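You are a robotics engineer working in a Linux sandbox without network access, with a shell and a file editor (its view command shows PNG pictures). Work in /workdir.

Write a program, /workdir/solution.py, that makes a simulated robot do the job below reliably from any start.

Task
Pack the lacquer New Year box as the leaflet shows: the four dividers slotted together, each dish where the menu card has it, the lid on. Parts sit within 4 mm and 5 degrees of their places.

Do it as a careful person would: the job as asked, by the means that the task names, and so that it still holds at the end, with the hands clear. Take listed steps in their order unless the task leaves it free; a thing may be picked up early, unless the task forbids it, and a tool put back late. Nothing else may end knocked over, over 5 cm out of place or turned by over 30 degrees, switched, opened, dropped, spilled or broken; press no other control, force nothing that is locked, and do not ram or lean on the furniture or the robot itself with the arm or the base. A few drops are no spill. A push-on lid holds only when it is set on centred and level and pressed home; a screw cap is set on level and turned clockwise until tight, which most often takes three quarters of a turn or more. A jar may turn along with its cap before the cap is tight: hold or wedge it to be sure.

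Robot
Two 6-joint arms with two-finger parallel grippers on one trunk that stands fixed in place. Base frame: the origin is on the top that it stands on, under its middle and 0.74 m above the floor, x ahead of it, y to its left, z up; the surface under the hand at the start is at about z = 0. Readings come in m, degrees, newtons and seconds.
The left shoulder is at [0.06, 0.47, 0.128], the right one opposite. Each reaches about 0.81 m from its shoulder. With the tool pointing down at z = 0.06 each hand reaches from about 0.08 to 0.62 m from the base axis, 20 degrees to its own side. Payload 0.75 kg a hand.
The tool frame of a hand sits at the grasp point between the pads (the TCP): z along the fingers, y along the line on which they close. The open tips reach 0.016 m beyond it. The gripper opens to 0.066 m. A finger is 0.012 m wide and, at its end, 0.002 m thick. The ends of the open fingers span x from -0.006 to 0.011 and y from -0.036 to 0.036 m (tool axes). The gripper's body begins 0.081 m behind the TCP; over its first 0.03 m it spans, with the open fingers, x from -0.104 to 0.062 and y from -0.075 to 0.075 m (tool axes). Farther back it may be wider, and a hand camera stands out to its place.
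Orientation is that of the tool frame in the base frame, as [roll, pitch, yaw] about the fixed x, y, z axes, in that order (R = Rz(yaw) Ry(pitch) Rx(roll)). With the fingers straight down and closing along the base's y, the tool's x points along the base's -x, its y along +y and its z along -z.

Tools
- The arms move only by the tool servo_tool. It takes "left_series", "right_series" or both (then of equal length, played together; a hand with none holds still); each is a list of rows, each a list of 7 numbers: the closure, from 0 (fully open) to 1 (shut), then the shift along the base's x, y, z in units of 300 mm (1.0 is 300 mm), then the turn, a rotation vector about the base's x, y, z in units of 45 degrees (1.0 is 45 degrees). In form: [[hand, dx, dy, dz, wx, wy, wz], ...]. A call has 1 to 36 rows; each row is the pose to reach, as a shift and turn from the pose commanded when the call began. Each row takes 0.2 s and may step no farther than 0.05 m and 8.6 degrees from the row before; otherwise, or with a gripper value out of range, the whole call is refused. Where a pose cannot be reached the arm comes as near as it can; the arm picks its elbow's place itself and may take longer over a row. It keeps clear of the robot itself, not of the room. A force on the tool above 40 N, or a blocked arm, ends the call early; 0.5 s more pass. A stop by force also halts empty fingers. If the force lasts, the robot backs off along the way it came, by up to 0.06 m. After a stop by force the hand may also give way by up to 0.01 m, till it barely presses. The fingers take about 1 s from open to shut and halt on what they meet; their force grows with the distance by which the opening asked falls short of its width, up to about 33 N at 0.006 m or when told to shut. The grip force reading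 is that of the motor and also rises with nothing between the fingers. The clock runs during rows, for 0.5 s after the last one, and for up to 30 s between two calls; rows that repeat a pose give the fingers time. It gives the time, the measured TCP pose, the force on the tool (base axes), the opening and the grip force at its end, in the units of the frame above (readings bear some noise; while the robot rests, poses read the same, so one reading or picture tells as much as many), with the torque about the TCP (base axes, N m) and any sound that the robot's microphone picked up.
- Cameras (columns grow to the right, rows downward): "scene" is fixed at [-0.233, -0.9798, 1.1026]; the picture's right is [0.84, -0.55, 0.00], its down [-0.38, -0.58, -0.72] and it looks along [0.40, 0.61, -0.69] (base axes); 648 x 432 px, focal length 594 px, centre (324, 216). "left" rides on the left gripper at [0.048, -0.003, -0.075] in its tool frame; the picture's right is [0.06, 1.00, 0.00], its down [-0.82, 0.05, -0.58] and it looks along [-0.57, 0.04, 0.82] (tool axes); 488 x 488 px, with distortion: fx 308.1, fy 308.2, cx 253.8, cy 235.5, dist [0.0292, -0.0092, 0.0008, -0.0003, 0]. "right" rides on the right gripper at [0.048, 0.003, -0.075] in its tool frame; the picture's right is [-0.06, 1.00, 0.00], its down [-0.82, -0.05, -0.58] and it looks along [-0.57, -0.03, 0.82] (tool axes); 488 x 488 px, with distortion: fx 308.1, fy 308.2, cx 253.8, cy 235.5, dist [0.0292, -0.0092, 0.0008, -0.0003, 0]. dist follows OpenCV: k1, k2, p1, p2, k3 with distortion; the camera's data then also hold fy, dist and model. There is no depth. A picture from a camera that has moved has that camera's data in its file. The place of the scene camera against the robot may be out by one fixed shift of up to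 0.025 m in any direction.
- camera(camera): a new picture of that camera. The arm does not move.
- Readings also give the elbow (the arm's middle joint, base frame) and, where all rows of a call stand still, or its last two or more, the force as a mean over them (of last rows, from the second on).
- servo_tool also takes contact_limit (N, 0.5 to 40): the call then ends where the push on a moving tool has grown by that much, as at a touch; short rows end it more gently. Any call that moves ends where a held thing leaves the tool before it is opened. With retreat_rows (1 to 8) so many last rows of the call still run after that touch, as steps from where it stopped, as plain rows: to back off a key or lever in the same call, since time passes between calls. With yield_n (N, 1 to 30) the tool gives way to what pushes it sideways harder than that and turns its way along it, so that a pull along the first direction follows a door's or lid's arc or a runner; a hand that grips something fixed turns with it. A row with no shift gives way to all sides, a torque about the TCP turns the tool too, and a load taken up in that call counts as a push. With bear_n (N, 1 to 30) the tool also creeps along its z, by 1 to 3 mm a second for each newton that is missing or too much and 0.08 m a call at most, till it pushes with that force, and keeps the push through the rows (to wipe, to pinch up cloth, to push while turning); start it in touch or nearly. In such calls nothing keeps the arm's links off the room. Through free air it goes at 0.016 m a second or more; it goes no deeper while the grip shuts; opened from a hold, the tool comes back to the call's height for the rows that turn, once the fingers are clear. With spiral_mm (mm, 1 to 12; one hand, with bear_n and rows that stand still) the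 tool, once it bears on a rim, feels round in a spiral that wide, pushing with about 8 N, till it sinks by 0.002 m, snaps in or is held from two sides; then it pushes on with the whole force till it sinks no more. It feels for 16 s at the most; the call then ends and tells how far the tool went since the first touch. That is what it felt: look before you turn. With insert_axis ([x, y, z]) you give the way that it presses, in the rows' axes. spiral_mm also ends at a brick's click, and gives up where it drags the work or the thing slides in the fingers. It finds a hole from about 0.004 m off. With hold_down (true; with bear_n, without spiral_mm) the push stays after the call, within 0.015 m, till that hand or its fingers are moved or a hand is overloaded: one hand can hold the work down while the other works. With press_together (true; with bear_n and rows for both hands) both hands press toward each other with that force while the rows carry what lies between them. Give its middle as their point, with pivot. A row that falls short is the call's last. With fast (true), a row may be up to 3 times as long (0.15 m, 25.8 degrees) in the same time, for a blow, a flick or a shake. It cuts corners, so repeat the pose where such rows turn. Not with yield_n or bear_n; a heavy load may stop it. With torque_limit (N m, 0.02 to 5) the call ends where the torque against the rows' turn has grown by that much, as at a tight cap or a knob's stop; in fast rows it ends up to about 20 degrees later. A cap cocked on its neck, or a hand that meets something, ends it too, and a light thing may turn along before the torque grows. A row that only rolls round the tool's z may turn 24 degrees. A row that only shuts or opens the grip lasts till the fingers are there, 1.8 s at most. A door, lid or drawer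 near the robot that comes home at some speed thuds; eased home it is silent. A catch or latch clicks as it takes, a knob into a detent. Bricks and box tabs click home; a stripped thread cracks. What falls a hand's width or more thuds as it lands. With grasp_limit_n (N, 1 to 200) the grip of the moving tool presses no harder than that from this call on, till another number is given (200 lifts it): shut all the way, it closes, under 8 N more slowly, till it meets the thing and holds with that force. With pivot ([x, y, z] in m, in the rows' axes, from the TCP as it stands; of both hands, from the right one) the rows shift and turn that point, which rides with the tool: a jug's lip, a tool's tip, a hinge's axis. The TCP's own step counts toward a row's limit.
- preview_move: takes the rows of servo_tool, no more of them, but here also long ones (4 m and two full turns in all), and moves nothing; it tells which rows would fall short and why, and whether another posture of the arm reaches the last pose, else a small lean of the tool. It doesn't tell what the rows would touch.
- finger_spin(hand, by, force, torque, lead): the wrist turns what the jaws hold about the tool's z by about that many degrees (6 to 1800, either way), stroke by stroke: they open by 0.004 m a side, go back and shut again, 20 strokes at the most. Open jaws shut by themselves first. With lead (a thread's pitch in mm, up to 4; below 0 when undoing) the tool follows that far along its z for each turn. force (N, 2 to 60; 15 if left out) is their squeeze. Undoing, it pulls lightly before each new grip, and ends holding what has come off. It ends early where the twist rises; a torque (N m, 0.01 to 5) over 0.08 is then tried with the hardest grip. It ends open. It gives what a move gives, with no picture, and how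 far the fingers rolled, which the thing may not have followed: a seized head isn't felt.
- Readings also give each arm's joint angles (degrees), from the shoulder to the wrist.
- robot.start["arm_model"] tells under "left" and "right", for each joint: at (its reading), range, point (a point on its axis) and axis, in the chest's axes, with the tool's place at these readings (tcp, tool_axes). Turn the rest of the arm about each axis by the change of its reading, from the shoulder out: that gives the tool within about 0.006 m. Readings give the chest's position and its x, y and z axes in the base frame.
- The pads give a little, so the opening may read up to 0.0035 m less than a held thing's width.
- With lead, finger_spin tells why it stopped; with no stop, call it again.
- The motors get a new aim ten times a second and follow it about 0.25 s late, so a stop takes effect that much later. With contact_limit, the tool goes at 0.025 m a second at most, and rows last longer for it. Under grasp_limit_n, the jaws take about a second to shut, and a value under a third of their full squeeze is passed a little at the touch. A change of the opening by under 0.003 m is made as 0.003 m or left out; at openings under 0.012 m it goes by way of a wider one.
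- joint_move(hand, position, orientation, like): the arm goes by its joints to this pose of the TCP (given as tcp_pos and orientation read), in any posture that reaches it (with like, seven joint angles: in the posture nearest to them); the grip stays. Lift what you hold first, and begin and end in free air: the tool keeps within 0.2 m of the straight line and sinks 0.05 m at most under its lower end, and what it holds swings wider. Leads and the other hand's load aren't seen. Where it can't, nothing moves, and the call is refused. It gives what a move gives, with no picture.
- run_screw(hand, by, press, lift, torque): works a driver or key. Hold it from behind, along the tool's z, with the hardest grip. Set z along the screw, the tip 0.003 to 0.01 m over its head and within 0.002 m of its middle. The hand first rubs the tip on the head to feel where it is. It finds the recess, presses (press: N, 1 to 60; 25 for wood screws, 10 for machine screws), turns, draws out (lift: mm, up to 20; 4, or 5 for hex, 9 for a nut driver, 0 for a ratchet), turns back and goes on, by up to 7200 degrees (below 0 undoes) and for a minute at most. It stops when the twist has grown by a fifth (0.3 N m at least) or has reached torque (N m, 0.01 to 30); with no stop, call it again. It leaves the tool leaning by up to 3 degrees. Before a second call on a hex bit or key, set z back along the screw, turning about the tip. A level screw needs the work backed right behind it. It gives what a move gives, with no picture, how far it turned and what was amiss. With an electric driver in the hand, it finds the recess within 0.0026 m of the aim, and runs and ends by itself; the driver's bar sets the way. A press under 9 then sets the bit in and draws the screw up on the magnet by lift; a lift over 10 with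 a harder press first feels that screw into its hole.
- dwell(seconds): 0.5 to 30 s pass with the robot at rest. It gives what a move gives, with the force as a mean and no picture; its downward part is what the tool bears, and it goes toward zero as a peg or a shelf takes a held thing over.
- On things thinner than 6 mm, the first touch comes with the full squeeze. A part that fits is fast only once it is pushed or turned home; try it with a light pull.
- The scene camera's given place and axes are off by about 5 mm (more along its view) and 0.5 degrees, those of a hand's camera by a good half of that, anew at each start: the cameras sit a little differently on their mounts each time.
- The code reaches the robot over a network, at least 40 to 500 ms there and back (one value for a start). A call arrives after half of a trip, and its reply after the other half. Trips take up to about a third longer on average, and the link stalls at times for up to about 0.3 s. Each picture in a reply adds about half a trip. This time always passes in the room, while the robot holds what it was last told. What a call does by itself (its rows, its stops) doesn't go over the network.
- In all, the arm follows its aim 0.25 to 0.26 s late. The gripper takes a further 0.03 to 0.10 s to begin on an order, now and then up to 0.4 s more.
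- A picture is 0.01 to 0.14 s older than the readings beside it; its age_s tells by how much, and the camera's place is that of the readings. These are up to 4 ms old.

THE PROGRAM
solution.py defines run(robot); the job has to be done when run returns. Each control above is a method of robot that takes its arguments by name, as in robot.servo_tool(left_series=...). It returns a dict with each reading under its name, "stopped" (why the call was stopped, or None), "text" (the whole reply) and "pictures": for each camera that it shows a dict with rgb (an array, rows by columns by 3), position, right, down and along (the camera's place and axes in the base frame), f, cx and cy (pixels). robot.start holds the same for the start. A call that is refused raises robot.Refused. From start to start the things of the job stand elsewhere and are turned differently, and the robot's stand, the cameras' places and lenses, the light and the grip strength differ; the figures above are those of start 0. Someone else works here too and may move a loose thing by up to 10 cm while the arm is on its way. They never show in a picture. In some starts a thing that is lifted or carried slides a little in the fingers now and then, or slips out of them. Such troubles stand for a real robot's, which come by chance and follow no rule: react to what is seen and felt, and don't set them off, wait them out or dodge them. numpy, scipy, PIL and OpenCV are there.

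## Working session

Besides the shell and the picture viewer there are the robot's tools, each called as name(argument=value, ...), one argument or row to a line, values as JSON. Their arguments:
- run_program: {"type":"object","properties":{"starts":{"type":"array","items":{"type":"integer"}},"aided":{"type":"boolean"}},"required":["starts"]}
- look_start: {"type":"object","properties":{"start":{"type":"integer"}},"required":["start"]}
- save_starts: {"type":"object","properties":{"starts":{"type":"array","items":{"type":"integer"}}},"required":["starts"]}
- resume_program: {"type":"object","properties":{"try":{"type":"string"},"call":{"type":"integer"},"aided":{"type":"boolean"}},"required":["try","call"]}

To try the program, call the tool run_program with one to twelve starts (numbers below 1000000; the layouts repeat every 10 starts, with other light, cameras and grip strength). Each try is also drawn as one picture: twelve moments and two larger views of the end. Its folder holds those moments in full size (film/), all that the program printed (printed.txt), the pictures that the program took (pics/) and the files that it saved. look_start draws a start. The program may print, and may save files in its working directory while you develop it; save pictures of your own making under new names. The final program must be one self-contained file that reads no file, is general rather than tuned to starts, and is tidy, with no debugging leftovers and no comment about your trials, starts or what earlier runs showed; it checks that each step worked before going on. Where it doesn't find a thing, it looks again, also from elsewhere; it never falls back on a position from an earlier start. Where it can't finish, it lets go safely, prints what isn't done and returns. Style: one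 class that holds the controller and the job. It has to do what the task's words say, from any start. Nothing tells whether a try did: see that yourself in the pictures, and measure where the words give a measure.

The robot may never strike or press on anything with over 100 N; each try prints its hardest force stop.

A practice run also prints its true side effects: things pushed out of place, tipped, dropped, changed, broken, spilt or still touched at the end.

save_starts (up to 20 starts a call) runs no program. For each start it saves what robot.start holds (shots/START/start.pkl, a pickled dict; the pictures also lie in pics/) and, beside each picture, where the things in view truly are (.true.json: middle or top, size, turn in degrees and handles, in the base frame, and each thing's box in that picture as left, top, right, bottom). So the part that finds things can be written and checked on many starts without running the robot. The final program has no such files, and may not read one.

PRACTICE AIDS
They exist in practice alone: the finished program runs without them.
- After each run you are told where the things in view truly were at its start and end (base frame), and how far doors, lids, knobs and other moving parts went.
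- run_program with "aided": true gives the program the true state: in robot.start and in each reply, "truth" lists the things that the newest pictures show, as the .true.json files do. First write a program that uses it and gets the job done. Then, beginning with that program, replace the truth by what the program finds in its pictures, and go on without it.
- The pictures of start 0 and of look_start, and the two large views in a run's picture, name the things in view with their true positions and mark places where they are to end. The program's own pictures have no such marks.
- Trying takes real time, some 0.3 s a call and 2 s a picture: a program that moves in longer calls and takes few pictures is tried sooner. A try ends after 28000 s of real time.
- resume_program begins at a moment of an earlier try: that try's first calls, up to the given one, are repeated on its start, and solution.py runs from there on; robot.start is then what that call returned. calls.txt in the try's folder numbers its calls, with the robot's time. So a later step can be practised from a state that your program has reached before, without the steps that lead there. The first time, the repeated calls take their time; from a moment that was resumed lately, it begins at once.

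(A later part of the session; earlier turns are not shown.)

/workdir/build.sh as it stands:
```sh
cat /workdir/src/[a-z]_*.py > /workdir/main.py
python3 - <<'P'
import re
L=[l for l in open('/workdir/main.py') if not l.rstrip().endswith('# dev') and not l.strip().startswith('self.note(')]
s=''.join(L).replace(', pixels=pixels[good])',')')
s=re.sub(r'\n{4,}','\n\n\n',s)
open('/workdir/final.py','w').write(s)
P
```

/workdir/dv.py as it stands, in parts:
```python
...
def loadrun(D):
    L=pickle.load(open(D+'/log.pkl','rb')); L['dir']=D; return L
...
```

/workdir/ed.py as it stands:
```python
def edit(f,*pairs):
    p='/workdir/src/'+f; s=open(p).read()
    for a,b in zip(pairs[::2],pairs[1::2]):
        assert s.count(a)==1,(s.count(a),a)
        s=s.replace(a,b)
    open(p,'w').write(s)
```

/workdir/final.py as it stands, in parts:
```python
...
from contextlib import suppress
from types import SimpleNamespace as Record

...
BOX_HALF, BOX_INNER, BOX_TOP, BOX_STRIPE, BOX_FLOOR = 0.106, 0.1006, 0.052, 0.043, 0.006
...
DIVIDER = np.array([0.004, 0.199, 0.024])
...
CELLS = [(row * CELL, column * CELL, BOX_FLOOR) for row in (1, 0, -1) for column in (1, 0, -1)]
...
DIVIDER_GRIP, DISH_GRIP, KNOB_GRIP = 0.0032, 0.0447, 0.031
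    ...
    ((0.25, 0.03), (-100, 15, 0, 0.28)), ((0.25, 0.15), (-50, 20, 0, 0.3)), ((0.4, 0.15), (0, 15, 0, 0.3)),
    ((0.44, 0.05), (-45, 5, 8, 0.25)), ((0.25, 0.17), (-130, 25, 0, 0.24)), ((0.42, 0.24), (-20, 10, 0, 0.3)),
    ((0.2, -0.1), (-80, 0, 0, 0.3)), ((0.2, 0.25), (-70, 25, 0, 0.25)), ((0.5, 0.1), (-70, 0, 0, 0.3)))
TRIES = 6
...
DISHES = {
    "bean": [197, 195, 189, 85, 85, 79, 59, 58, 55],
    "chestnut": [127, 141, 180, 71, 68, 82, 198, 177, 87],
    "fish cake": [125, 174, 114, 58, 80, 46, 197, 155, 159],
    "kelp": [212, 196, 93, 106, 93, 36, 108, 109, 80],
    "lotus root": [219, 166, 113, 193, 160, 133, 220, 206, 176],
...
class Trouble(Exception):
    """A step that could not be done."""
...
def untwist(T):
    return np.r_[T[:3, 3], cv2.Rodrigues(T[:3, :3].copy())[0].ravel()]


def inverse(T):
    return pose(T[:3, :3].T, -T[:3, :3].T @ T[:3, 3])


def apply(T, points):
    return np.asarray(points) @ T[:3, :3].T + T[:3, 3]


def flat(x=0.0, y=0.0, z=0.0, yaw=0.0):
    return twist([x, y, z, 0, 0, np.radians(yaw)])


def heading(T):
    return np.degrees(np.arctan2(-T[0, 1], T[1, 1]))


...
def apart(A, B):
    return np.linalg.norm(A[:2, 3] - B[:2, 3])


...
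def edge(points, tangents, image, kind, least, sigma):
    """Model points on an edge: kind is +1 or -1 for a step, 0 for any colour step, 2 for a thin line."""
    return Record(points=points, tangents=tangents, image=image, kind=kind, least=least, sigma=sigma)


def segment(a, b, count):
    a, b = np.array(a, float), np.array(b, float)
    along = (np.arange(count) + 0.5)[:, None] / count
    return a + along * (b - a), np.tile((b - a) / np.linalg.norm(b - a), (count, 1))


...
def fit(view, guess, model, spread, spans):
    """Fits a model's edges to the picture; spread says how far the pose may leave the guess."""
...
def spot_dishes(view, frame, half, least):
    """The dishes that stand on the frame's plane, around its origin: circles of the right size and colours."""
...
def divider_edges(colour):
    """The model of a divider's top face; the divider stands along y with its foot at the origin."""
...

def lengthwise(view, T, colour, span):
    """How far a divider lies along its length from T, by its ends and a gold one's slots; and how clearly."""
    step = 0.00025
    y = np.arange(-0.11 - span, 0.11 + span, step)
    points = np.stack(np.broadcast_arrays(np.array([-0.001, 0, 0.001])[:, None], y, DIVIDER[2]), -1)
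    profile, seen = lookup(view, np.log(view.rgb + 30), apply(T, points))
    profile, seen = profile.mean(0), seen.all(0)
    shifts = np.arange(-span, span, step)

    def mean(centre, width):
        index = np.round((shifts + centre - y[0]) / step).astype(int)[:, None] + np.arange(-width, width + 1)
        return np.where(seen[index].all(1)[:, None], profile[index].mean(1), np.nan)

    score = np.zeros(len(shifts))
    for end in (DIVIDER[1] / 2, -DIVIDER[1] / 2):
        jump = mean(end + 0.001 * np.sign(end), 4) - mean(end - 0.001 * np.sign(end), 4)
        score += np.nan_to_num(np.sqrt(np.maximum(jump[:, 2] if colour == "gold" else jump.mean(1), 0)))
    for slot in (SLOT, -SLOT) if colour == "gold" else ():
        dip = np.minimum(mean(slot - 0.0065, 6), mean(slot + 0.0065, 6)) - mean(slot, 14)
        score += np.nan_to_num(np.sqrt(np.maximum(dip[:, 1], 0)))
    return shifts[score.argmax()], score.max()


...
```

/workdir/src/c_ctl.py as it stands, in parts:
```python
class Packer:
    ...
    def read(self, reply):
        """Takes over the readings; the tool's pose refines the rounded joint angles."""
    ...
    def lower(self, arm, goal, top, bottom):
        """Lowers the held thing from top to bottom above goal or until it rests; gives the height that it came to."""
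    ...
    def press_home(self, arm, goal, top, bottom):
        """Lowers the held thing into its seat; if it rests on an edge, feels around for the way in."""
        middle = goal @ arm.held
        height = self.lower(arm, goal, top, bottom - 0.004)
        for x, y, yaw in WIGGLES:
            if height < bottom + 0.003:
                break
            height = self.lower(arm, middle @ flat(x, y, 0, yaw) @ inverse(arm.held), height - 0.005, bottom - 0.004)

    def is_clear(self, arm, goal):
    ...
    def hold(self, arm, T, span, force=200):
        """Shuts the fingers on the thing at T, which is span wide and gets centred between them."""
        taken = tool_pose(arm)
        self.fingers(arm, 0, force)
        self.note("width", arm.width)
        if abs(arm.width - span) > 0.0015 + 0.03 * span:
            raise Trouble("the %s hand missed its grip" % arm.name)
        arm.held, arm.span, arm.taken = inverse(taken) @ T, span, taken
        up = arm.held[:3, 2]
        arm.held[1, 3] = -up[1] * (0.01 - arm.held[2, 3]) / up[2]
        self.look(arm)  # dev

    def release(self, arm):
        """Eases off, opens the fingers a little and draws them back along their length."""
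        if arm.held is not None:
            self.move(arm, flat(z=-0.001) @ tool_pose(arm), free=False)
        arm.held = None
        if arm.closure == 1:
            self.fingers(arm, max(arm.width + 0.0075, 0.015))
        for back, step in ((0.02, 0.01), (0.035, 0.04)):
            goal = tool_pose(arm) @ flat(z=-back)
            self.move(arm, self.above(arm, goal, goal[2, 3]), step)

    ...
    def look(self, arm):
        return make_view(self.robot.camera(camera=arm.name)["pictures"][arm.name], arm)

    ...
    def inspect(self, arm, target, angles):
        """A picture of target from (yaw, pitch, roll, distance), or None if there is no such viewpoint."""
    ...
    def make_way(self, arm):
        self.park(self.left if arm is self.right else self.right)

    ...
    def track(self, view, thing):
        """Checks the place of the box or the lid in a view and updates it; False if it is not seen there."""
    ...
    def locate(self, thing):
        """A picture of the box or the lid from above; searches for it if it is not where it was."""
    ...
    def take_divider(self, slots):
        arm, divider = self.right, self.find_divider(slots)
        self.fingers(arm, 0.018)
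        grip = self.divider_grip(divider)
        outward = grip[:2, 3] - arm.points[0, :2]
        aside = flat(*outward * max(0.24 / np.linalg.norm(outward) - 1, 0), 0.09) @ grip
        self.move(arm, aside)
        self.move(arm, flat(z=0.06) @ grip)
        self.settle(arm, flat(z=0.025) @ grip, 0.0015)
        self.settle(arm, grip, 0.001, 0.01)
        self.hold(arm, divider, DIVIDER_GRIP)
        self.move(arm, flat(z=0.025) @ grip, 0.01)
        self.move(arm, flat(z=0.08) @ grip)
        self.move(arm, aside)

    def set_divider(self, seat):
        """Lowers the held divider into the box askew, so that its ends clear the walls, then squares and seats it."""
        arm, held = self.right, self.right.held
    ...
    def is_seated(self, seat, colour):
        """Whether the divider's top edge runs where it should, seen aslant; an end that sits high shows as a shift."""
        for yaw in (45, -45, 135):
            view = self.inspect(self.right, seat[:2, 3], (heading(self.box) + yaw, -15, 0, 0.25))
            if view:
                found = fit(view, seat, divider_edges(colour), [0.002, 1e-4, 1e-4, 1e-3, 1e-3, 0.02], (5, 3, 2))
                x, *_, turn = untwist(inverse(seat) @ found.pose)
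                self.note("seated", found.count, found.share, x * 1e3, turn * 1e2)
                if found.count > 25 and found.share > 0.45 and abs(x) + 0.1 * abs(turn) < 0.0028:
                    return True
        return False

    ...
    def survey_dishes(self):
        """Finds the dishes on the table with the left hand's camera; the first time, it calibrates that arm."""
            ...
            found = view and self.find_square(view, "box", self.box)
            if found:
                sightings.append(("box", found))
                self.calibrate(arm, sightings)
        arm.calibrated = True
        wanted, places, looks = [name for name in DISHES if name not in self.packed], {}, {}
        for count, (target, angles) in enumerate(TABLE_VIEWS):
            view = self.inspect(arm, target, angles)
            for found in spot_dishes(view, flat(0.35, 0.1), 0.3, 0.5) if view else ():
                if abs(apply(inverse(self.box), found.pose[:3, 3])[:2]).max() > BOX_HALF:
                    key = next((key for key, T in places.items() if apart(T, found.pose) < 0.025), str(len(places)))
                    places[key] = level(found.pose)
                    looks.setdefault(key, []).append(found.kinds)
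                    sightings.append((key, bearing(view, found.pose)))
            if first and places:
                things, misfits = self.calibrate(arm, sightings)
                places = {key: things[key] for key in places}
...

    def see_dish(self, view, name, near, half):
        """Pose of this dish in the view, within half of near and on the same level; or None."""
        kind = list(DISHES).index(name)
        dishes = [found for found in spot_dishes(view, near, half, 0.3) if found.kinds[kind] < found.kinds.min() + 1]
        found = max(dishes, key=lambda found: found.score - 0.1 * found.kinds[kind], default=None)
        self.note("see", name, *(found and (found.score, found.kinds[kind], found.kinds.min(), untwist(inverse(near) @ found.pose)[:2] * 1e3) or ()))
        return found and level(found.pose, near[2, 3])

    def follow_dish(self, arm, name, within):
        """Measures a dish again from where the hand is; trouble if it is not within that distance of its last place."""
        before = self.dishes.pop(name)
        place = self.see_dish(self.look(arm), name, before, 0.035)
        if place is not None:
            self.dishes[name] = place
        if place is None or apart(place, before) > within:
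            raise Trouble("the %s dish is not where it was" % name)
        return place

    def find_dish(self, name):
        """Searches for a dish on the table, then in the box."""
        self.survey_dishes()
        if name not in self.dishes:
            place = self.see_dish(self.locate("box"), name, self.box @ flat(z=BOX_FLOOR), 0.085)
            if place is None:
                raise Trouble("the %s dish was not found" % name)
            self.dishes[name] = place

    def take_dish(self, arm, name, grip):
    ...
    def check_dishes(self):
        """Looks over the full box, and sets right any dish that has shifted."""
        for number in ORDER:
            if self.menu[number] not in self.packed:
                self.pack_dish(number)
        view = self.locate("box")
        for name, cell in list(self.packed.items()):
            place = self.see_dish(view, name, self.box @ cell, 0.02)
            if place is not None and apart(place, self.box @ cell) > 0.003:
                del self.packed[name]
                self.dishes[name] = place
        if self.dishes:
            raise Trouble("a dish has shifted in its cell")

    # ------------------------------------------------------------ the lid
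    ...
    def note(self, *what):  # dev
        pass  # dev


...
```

```bash
cd /workdir; python3 - <<'E'
from ed import edit
import re
s=open('src/a_geom.py').read()
new='''    "bean": [226, 226, 220, 92, 93, 87, 61, 60, 58],
    "chestnut": [106, 127, 181, 47, 51, 67, 186, 163, 70],
    "fish cake": [114, 165, 106, 52, 71, 42, 184, 135, 146],
    "kelp": [211, 196, 88, 100, 88, 31, 100, 101, 73],
    "lotus root": [216, 155, 92, 174, 139, 108, 209, 197, 169],
    "omelette": [147, 112, 157, 103, 81, 59, 230, 218, 130],
    "pea": [216, 182, 186, 107, 90, 70, 106, 153, 63],
    "prawn": [95, 174, 168, 48, 86, 77, 144, 153, 128],
    "roe": [178, 173, 161, 122, 73, 55, 168, 80, 48],
'''
s=re.sub(r'(DISHES = \{\n).*?(\})',lambda m:m[1]+new+'}',s,1,re.S)
s=re.sub(r'WIGGLES = .*\n','''# Ways to shift and turn a part that rests on an edge of its seat: x, y, yaw.
WIGGLES = ((0, 0.0015, 1), (0, -0.0015, -1), (0.0015, 0.001, 0), (-0.0015, -0.001, 0), (0, -0.002, 2), (0, 0.002, -2))
''',s)
s=s.replace('''((0.42, 0.24), (-20, 10, 0, 0.3)),
    ((0.2, -0.1), (-80, 0, 0, 0.3)), ((0.2, 0.25), (-70, 25, 0, 0.25)), ((0.5, 0.1), (-70, 0, 0, 0.3)))''','''((0.2, 0.3), (0, 30, 0, 0.32)),
    ((0.4, 0.3), (0, 30, 0, 0.32)), ((0.15, 0.05), (0, 15, 0, 0.32)), ((0.2, 0.05), (-90, 15, 0, 0.32)),
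    ((0.25, 0.35), (-135, 30, 0, 0.32)), ((0.5, 0.25), (-135, 30, 0, 0.32)), ((0.55, -0.05), (-45, 15, 0, 0.32)))''')
open('src/a_geom.py','w').write(s)
edit('b_vision.py','def lengthwise(','''def divider_outline(view, eye, span):
    """The model of a black divider in the box: the far edge of its top, against the red."""
    side = -np.sign(eye[0])
    x, y, z = DIVIDER * [0.5 * side, 0.5 * side, 1]
    return [edge(*segment([x, (end - 1) * y / 2, z], [x, (end + 1) * y / 2, z], 20), -view.redness, 1, 0.08, 0.4)
            for end in (1, -1)]


def lengthwise(''')
edit('c_ctl.py',
'''            height = self.lower(arm, middle @ flat(x, y, 0, yaw) @ inverse(arm.held), height - 0.005, bottom - 0.004)
''','''            height = self.lower(arm, middle @ flat(x, y, 0, yaw) @ inverse(arm.held), height + 0.003, bottom - 0.004)
''',
'''        self.look(arm)  # dev

    def release''','''
    def release''',
'''        self.hold(arm, divider, DIVIDER_GRIP)
''','''        self.hold(arm, divider, DIVIDER_GRIP)
        view, model = self.look(arm), divider_edges(next(iter(slots.values())))
        found = fit(view, view.tool @ arm.held, model, [0.002, 1e-4, 1e-4, 1e-3, 0.002, 0.02], (10, 5, 3, 2))
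        self.note("in hand", found.count, untwist(inverse(view.tool @ arm.held) @ found.pose) * 1e3)
        if found.count >= 12:
            arm.held = inverse(view.tool) @ found.pose
''',
'''        for yaw in (45, -45, 135):
''','''        model = divider_edges(colour) if colour == "gold" else divider_outline
        for yaw in (45, 135, -45):
''',
"found = fit(view, seat, divider_edges(colour), [","found = fit(view, seat, model, [",
"if found.count > 25 and found.share > 0.45 and abs(x) + 0.1 * abs(turn) < 0.0028:","if found.count > 18 and found.share > 0.55 and abs(x) + 0.1 * abs(turn) < 0.0032:",
"spot_dishes(view, flat(0.35, 0.1), 0.3, 0.5)","spot_dishes(view, flat(0.35, 0.08), 0.33, 0.5)",
'''        """Searches for a dish on the table, then in the box."""
        self.survey_dishes()
        if name not in self.dishes:
            place = self.see_dish(self.locate("box"), name, self.box @ flat(z=BOX_FLOOR), 0.085)
            if place is None:
                raise Trouble("the %s dish was not found" % name)
            self.dishes[name] = place
''','''        """Searches for a dish on the left arm's side of the table, then in the box and on the other side."""
        self.survey_dishes()
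        places = [(self.box @ flat(z=BOX_FLOOR), 0.085), (flat(0.2, -0.22), 0.13), (flat(0.5, -0.25), 0.13)]
        for yaw, (near, half) in product((45, 0, 90), places):
            if name not in self.dishes:
                self.make_way(self.right)
                view = self.inspect(self.right, near[:2, 3], (yaw, 12, 0, 0.3))
                place = view and self.see_dish(view, name, near, half, 0.5)
                if place is not None:
                    self.dishes[name] = place
        if name not in self.dishes:
            raise Trouble("the %s dish was not found" % name)
''',
"    def see_dish(self, view, name, near, half):","    def see_dish(self, view, name, near, half, least):",
"        dishes = [found for found in spot_dishes(view, near, half, 0.3) if","        dishes = [found for found in spot_dishes(view, near, half, least) if",
"self.see_dish(self.look(arm), name, before, 0.035)","self.see_dish(self.look(arm), name, before, 0.035, 0.4)",
'''        view = self.locate("box")
        for name, cell in list(self.packed.items()):
            place = self.see_dish(view, name, self.box @ cell, 0.02)
            if place is not None and apart(place, self.box @ cell) > 0.003:
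                del self.packed[name]
                self.dishes[name] = place
        if self.dishes:
            raise Trouble("a dish has shifted in its cell")
''','''        unseen, self.packed = self.packed, {}
        for yaw in (0, 90, 45, 135, -45):
            view = unseen and self.inspect(self.right, self.box[:2, 3], (heading(self.box) + yaw, 15, 0, 0.25))
            for name, cell in list(unseen.items()) if view and self.track(view, "box") else ():
                place = self.see_dish(view, name, self.box @ cell, 0.02, 0.6)
                if place is not None and apart(place, self.box @ unseen.pop(name)) < 0.003:
                    self.packed[name] = cell
                elif place is not None:
                    self.dishes[name] = place
        if len(self.packed) < len(CELLS):
            raise Trouble("a dish has shifted in its cell")
''')
edit('a_geom.py','from types import','from itertools import product\nfrom types import')
E
sh build.sh; python3 -c "import main, final"; awk 'length>120' final.py | cut -c1-150; cat > rel.py <<'E'
"""end state of aided runs relative to the box"""
from dv import *
import re
for D in sys.argv[1:]:
    t=open(D+'/out.txt').read(); L=loadrun(D); T={}
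    for s in L['shots']:
        for x in s['truth'] or []:
            if 'divider' not in x['name']: T[x['name']]=x
    B=T['lacquer box']; M=inverse(flat(*B['centre'][:2],0,B['yaw']+90)); menu=L['state']['menu']
    e=[np.linalg.norm(apply(M,T[n+' dish']['centre'])[:2]-c[:2])*1e3 for n,c in zip(menu,CELLS)]
    l=T['lacquer lid']; m=re.findall(r'MARK (\d+) .* (\d+) t=',t)[-1]
    print(D[-2:],'steps',m,'dishes',np.round(e,1),'lid',apply(M,l['centre'])*1e3,l['yaw']-B['yaw'],l['tilt'],'| replaced',len(re.findall(r'plan .* (\[.*\]) \1',t)))
E
python3 rel.py runs/020_start4[01369]; grep -h -E "lid on box" runs/020_start4*/out.txt; grep -h "see " runs/020_start4*/out.txt | awk '{for(i=3;i<=NF;i++) if($i+0>0){print $i;break}}' | sort -n | head -8 | tr '\n' ' '
```

```text
40 steps ('17', '1108') dishes [0.5 2.2 1.2 0.7 0.  2.2 1.9 0.9 1.2] lid [ 0.87 -1.11 64.  ] 0.0 0 | replaced 2
41 steps ('17', '1024') dishes [1.9 0.3 1.7 2.4 1.4 0.8 2.3 2.1 1.7] lid [ 0.  0. 64.] 0.0 0 | replaced 1
43 steps ('17', '873') dishes [1.9 2.3 1.3 1.1 1.  1.2 0.5 0.4 2.6] lid [ 1.16  0.81 64.  ] 0.0 0 | replaced 0
46 steps ('17', '871') dishes [1.1 1.6 1.1 3.  1.  0.8 0.9 2.  0.9] lid [ 0. -0. 64.] 0.0 0 | replaced 0
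49 steps ('17', '1006') dishes [1.5 1.2 1.7 0.5 2.2 1.9 1.5 1.9 2.6] lid [ 0.75  1.2  64.  ] 0.0 0 | replaced 0
1108 lid on box 0.4607 92 1.0 [ 1.02 -0.63 -0.33 -1.47 -1.2  -1.77]
1024 lid on box 0.3827 94 1.0 [-0.28 -0.2  -0.13  0.69 -1.78 -2.92]
873 lid on box 0.3569 93 0.9588 [ 0.77  0.98  0.01 -1.05 -1.97 -0.31]
871 lid on box 0.4237 94 1.0 [-0.23  0.19  0.11 -0.26 -0.76 -0.65]
1006 lid on box 0.4012 91 0.9681 [ 0.36  0.49 -0.02 -2.39 -1.03  2.04]
0.6661 0.6942 0.7007 0.7049 0.7067 0.7112 0.7126 0.7139 <stdin>:14: DeprecationWarning: 'count' is passed as positional argument
```

```bash
cd /workdir; ls; cat build.sh; wc -l src/* final.py; cat solution.py; cat spy.py
```

```text
__pycache__
an1.py
an10.py
an11.py
an12.py
an13.py
an14.py
an15.py
an16.py
an17.py
an18.py
an19.py
an2.py
an20.py
an21.py
an22.py
an23.py
an24.py
an25.py
an26.py
an27.py
an28.py
an29.py
an3.py
an30.py
an4.py
an5.py
an6.py
an7.py
an8.py
an9.py
build.sh
core.py
dev0.py
dev_solution.py
dishset.pkl
dishset2.pkl
dv.py
ed.py
ev.py
final.py
kin.py
main.py
mont.py
pics
rel.py
runs
see.py
shots
solution.py
spy.py
src
src_018
start0
v
vis.py
zoom.py
cat /workdir/src/[a-z]_*.py > /workdir/main.py
python3 - <<'P'
import re
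L=[l for l in open('/workdir/main.py') if not l.rstrip().endswith('# dev') and not l.strip().startswith('self.note(')]
s=''.join(L).replace(', pixels=pixels[good])',')')
s=re.sub(r'\n{4,}','\n\n\n',s)
open('/workdir/final.py','w').write(s)
P
   256 src/a_geom.py
   326 src/b_vision.py
   743 src/c_ctl.py
  1292 final.py
  2617 total
import sys; sys.path.insert(0,'/workdir')
from spy import *
import traceback
def run(robot):
    sys.stdout=open('out.txt','w',buffering=1); s=Dev(robot); t=time.time()
    try: s.work()
    except Exception: traceback.print_exc(file=sys.stdout)
    finally: s.save(); print('WALL',time.time()-t)
import os,sys,pickle,time; sys.path.insert(0,'/workdir')
import main
from main import *
np.set_printoptions(precision=2,suppress=True,linewidth=200)
U=np.r_[[1e3]*3,[57.3]*3]
class Spy:
    def __init__(s,robot,n=0): s.r=robot; s.start=robot.start; s.n=n; s.log=[]; s.truth={t['name']:t for t in robot.start.get('truth') or []}; s.Refused=robot.Refused; s.t=0; s.seen=[]
    def __getattr__(s,k):
        def f(**kw):
            o=getattr(s.r,k)(**kw); s.n+=1; s.t=o.get('time',s.t)
            s.log.append((s.n,k,kw,{a:b for a,b in o.items() if a!='pictures'}))
            if o.get('truth'): s.seen=o['truth']
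            for t in o.get('truth') or []: s.truth[t['name']]=t
            if k not in('camera','preview_move'):
                odd=[l for l in o['text'].split('\n') if l and not l.startswith(('stops so far','left_','right_','time','chest','left joints','right joints','truth'))]
                odd=[l for l in odd if 'stops so far' not in l]
                if odd or o['stopped']: print('NOTE',s.n,odd)
            return o
        return f
class Dev(Packer):
    def __init__(s,robot,resume=None):
        if resume:
            n,d=pickle.load(open(resume,'rb')); s.__dict__.update(d); s.robot=Spy(robot,n)
        else:
            s.shots=[]; super().__init__(Spy(robot)); s.shots=[]
    def look(s,arm):
        o=s.robot.camera(camera=arm.name); p=o['pictures'][arm.name]
        s.shots.append(dict(n=s.robot.n,hand=arm.name,pic={k:v for k,v in p.items() if k!='rgb'},q=arm.q.copy(),width=arm.width,errors=arm.errors.copy(),cal=arm.calibrated,base=arm.base.copy(),held=None if arm.held is None else arm.held.copy(),truth=o.get('truth')))
        f=s.shots[-1]['file']=os.path.abspath('s%03d_%s.png'%(s.robot.n,arm.name[0])); cv2.imwrite(f,np.asarray(p['rgb'])[:,:,::-1])
        if getattr(s,'tell',None): show_truth(s,*s.tell)
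        return make_view(p,arm)
    def note(s,*w): print(s.robot.n,*[round(float(x),4) if isinstance(x,(float,np.floating)) else x for x in w])
    def mark(s,name):
        s.skip+=1
        pickle.dump((s.robot.n,{k:v for k,v in s.__dict__.items() if k!='robot'}),open('ck_%s.pkl'%('survey' if s.skip==2 else s.skip),'wb')); print('MARK',s.skip,name,s.robot.n,'t=%.0f'%s.robot.t)
        if 'divider' in name: show_truth(s,'divider')
        if 'check' in name: show_truth(s,'dish')
        if 'lid on' in name: show_truth(s,'lid')
    def save(s):
        pickle.dump(dict(shots=s.shots,arms=s.arms,log=s.robot.log,state={k:v for k,v in s.__dict__.items() if k not in('robot','shots')}),open('log.pkl','wb'))

def cal(a): return 'dq %s mount %s base %s'%(np.degrees(a.offsets),a.errors[6:12]*U,a.errors[12:]*U)
def show_truth(s,*keys):
    B=s.robot.truth.get('lacquer box')
    for t in s.robot.seen if B else ():
        if any(k in t['name'] for k in keys):
            T=inverse(flat(*B['centre'][:2],0,B['yaw']+90))@flat(*t['centre'],t['yaw']+90)
            if abs(T[:2,3]).max()<.13 or t['foot_top_z'][0]>.007 or t['tilt']: print('   TRUE',t['name'],T[:3,3]*1e3,round(heading(T)),'tilt',t['tilt'],t['foot_top_z'])
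```

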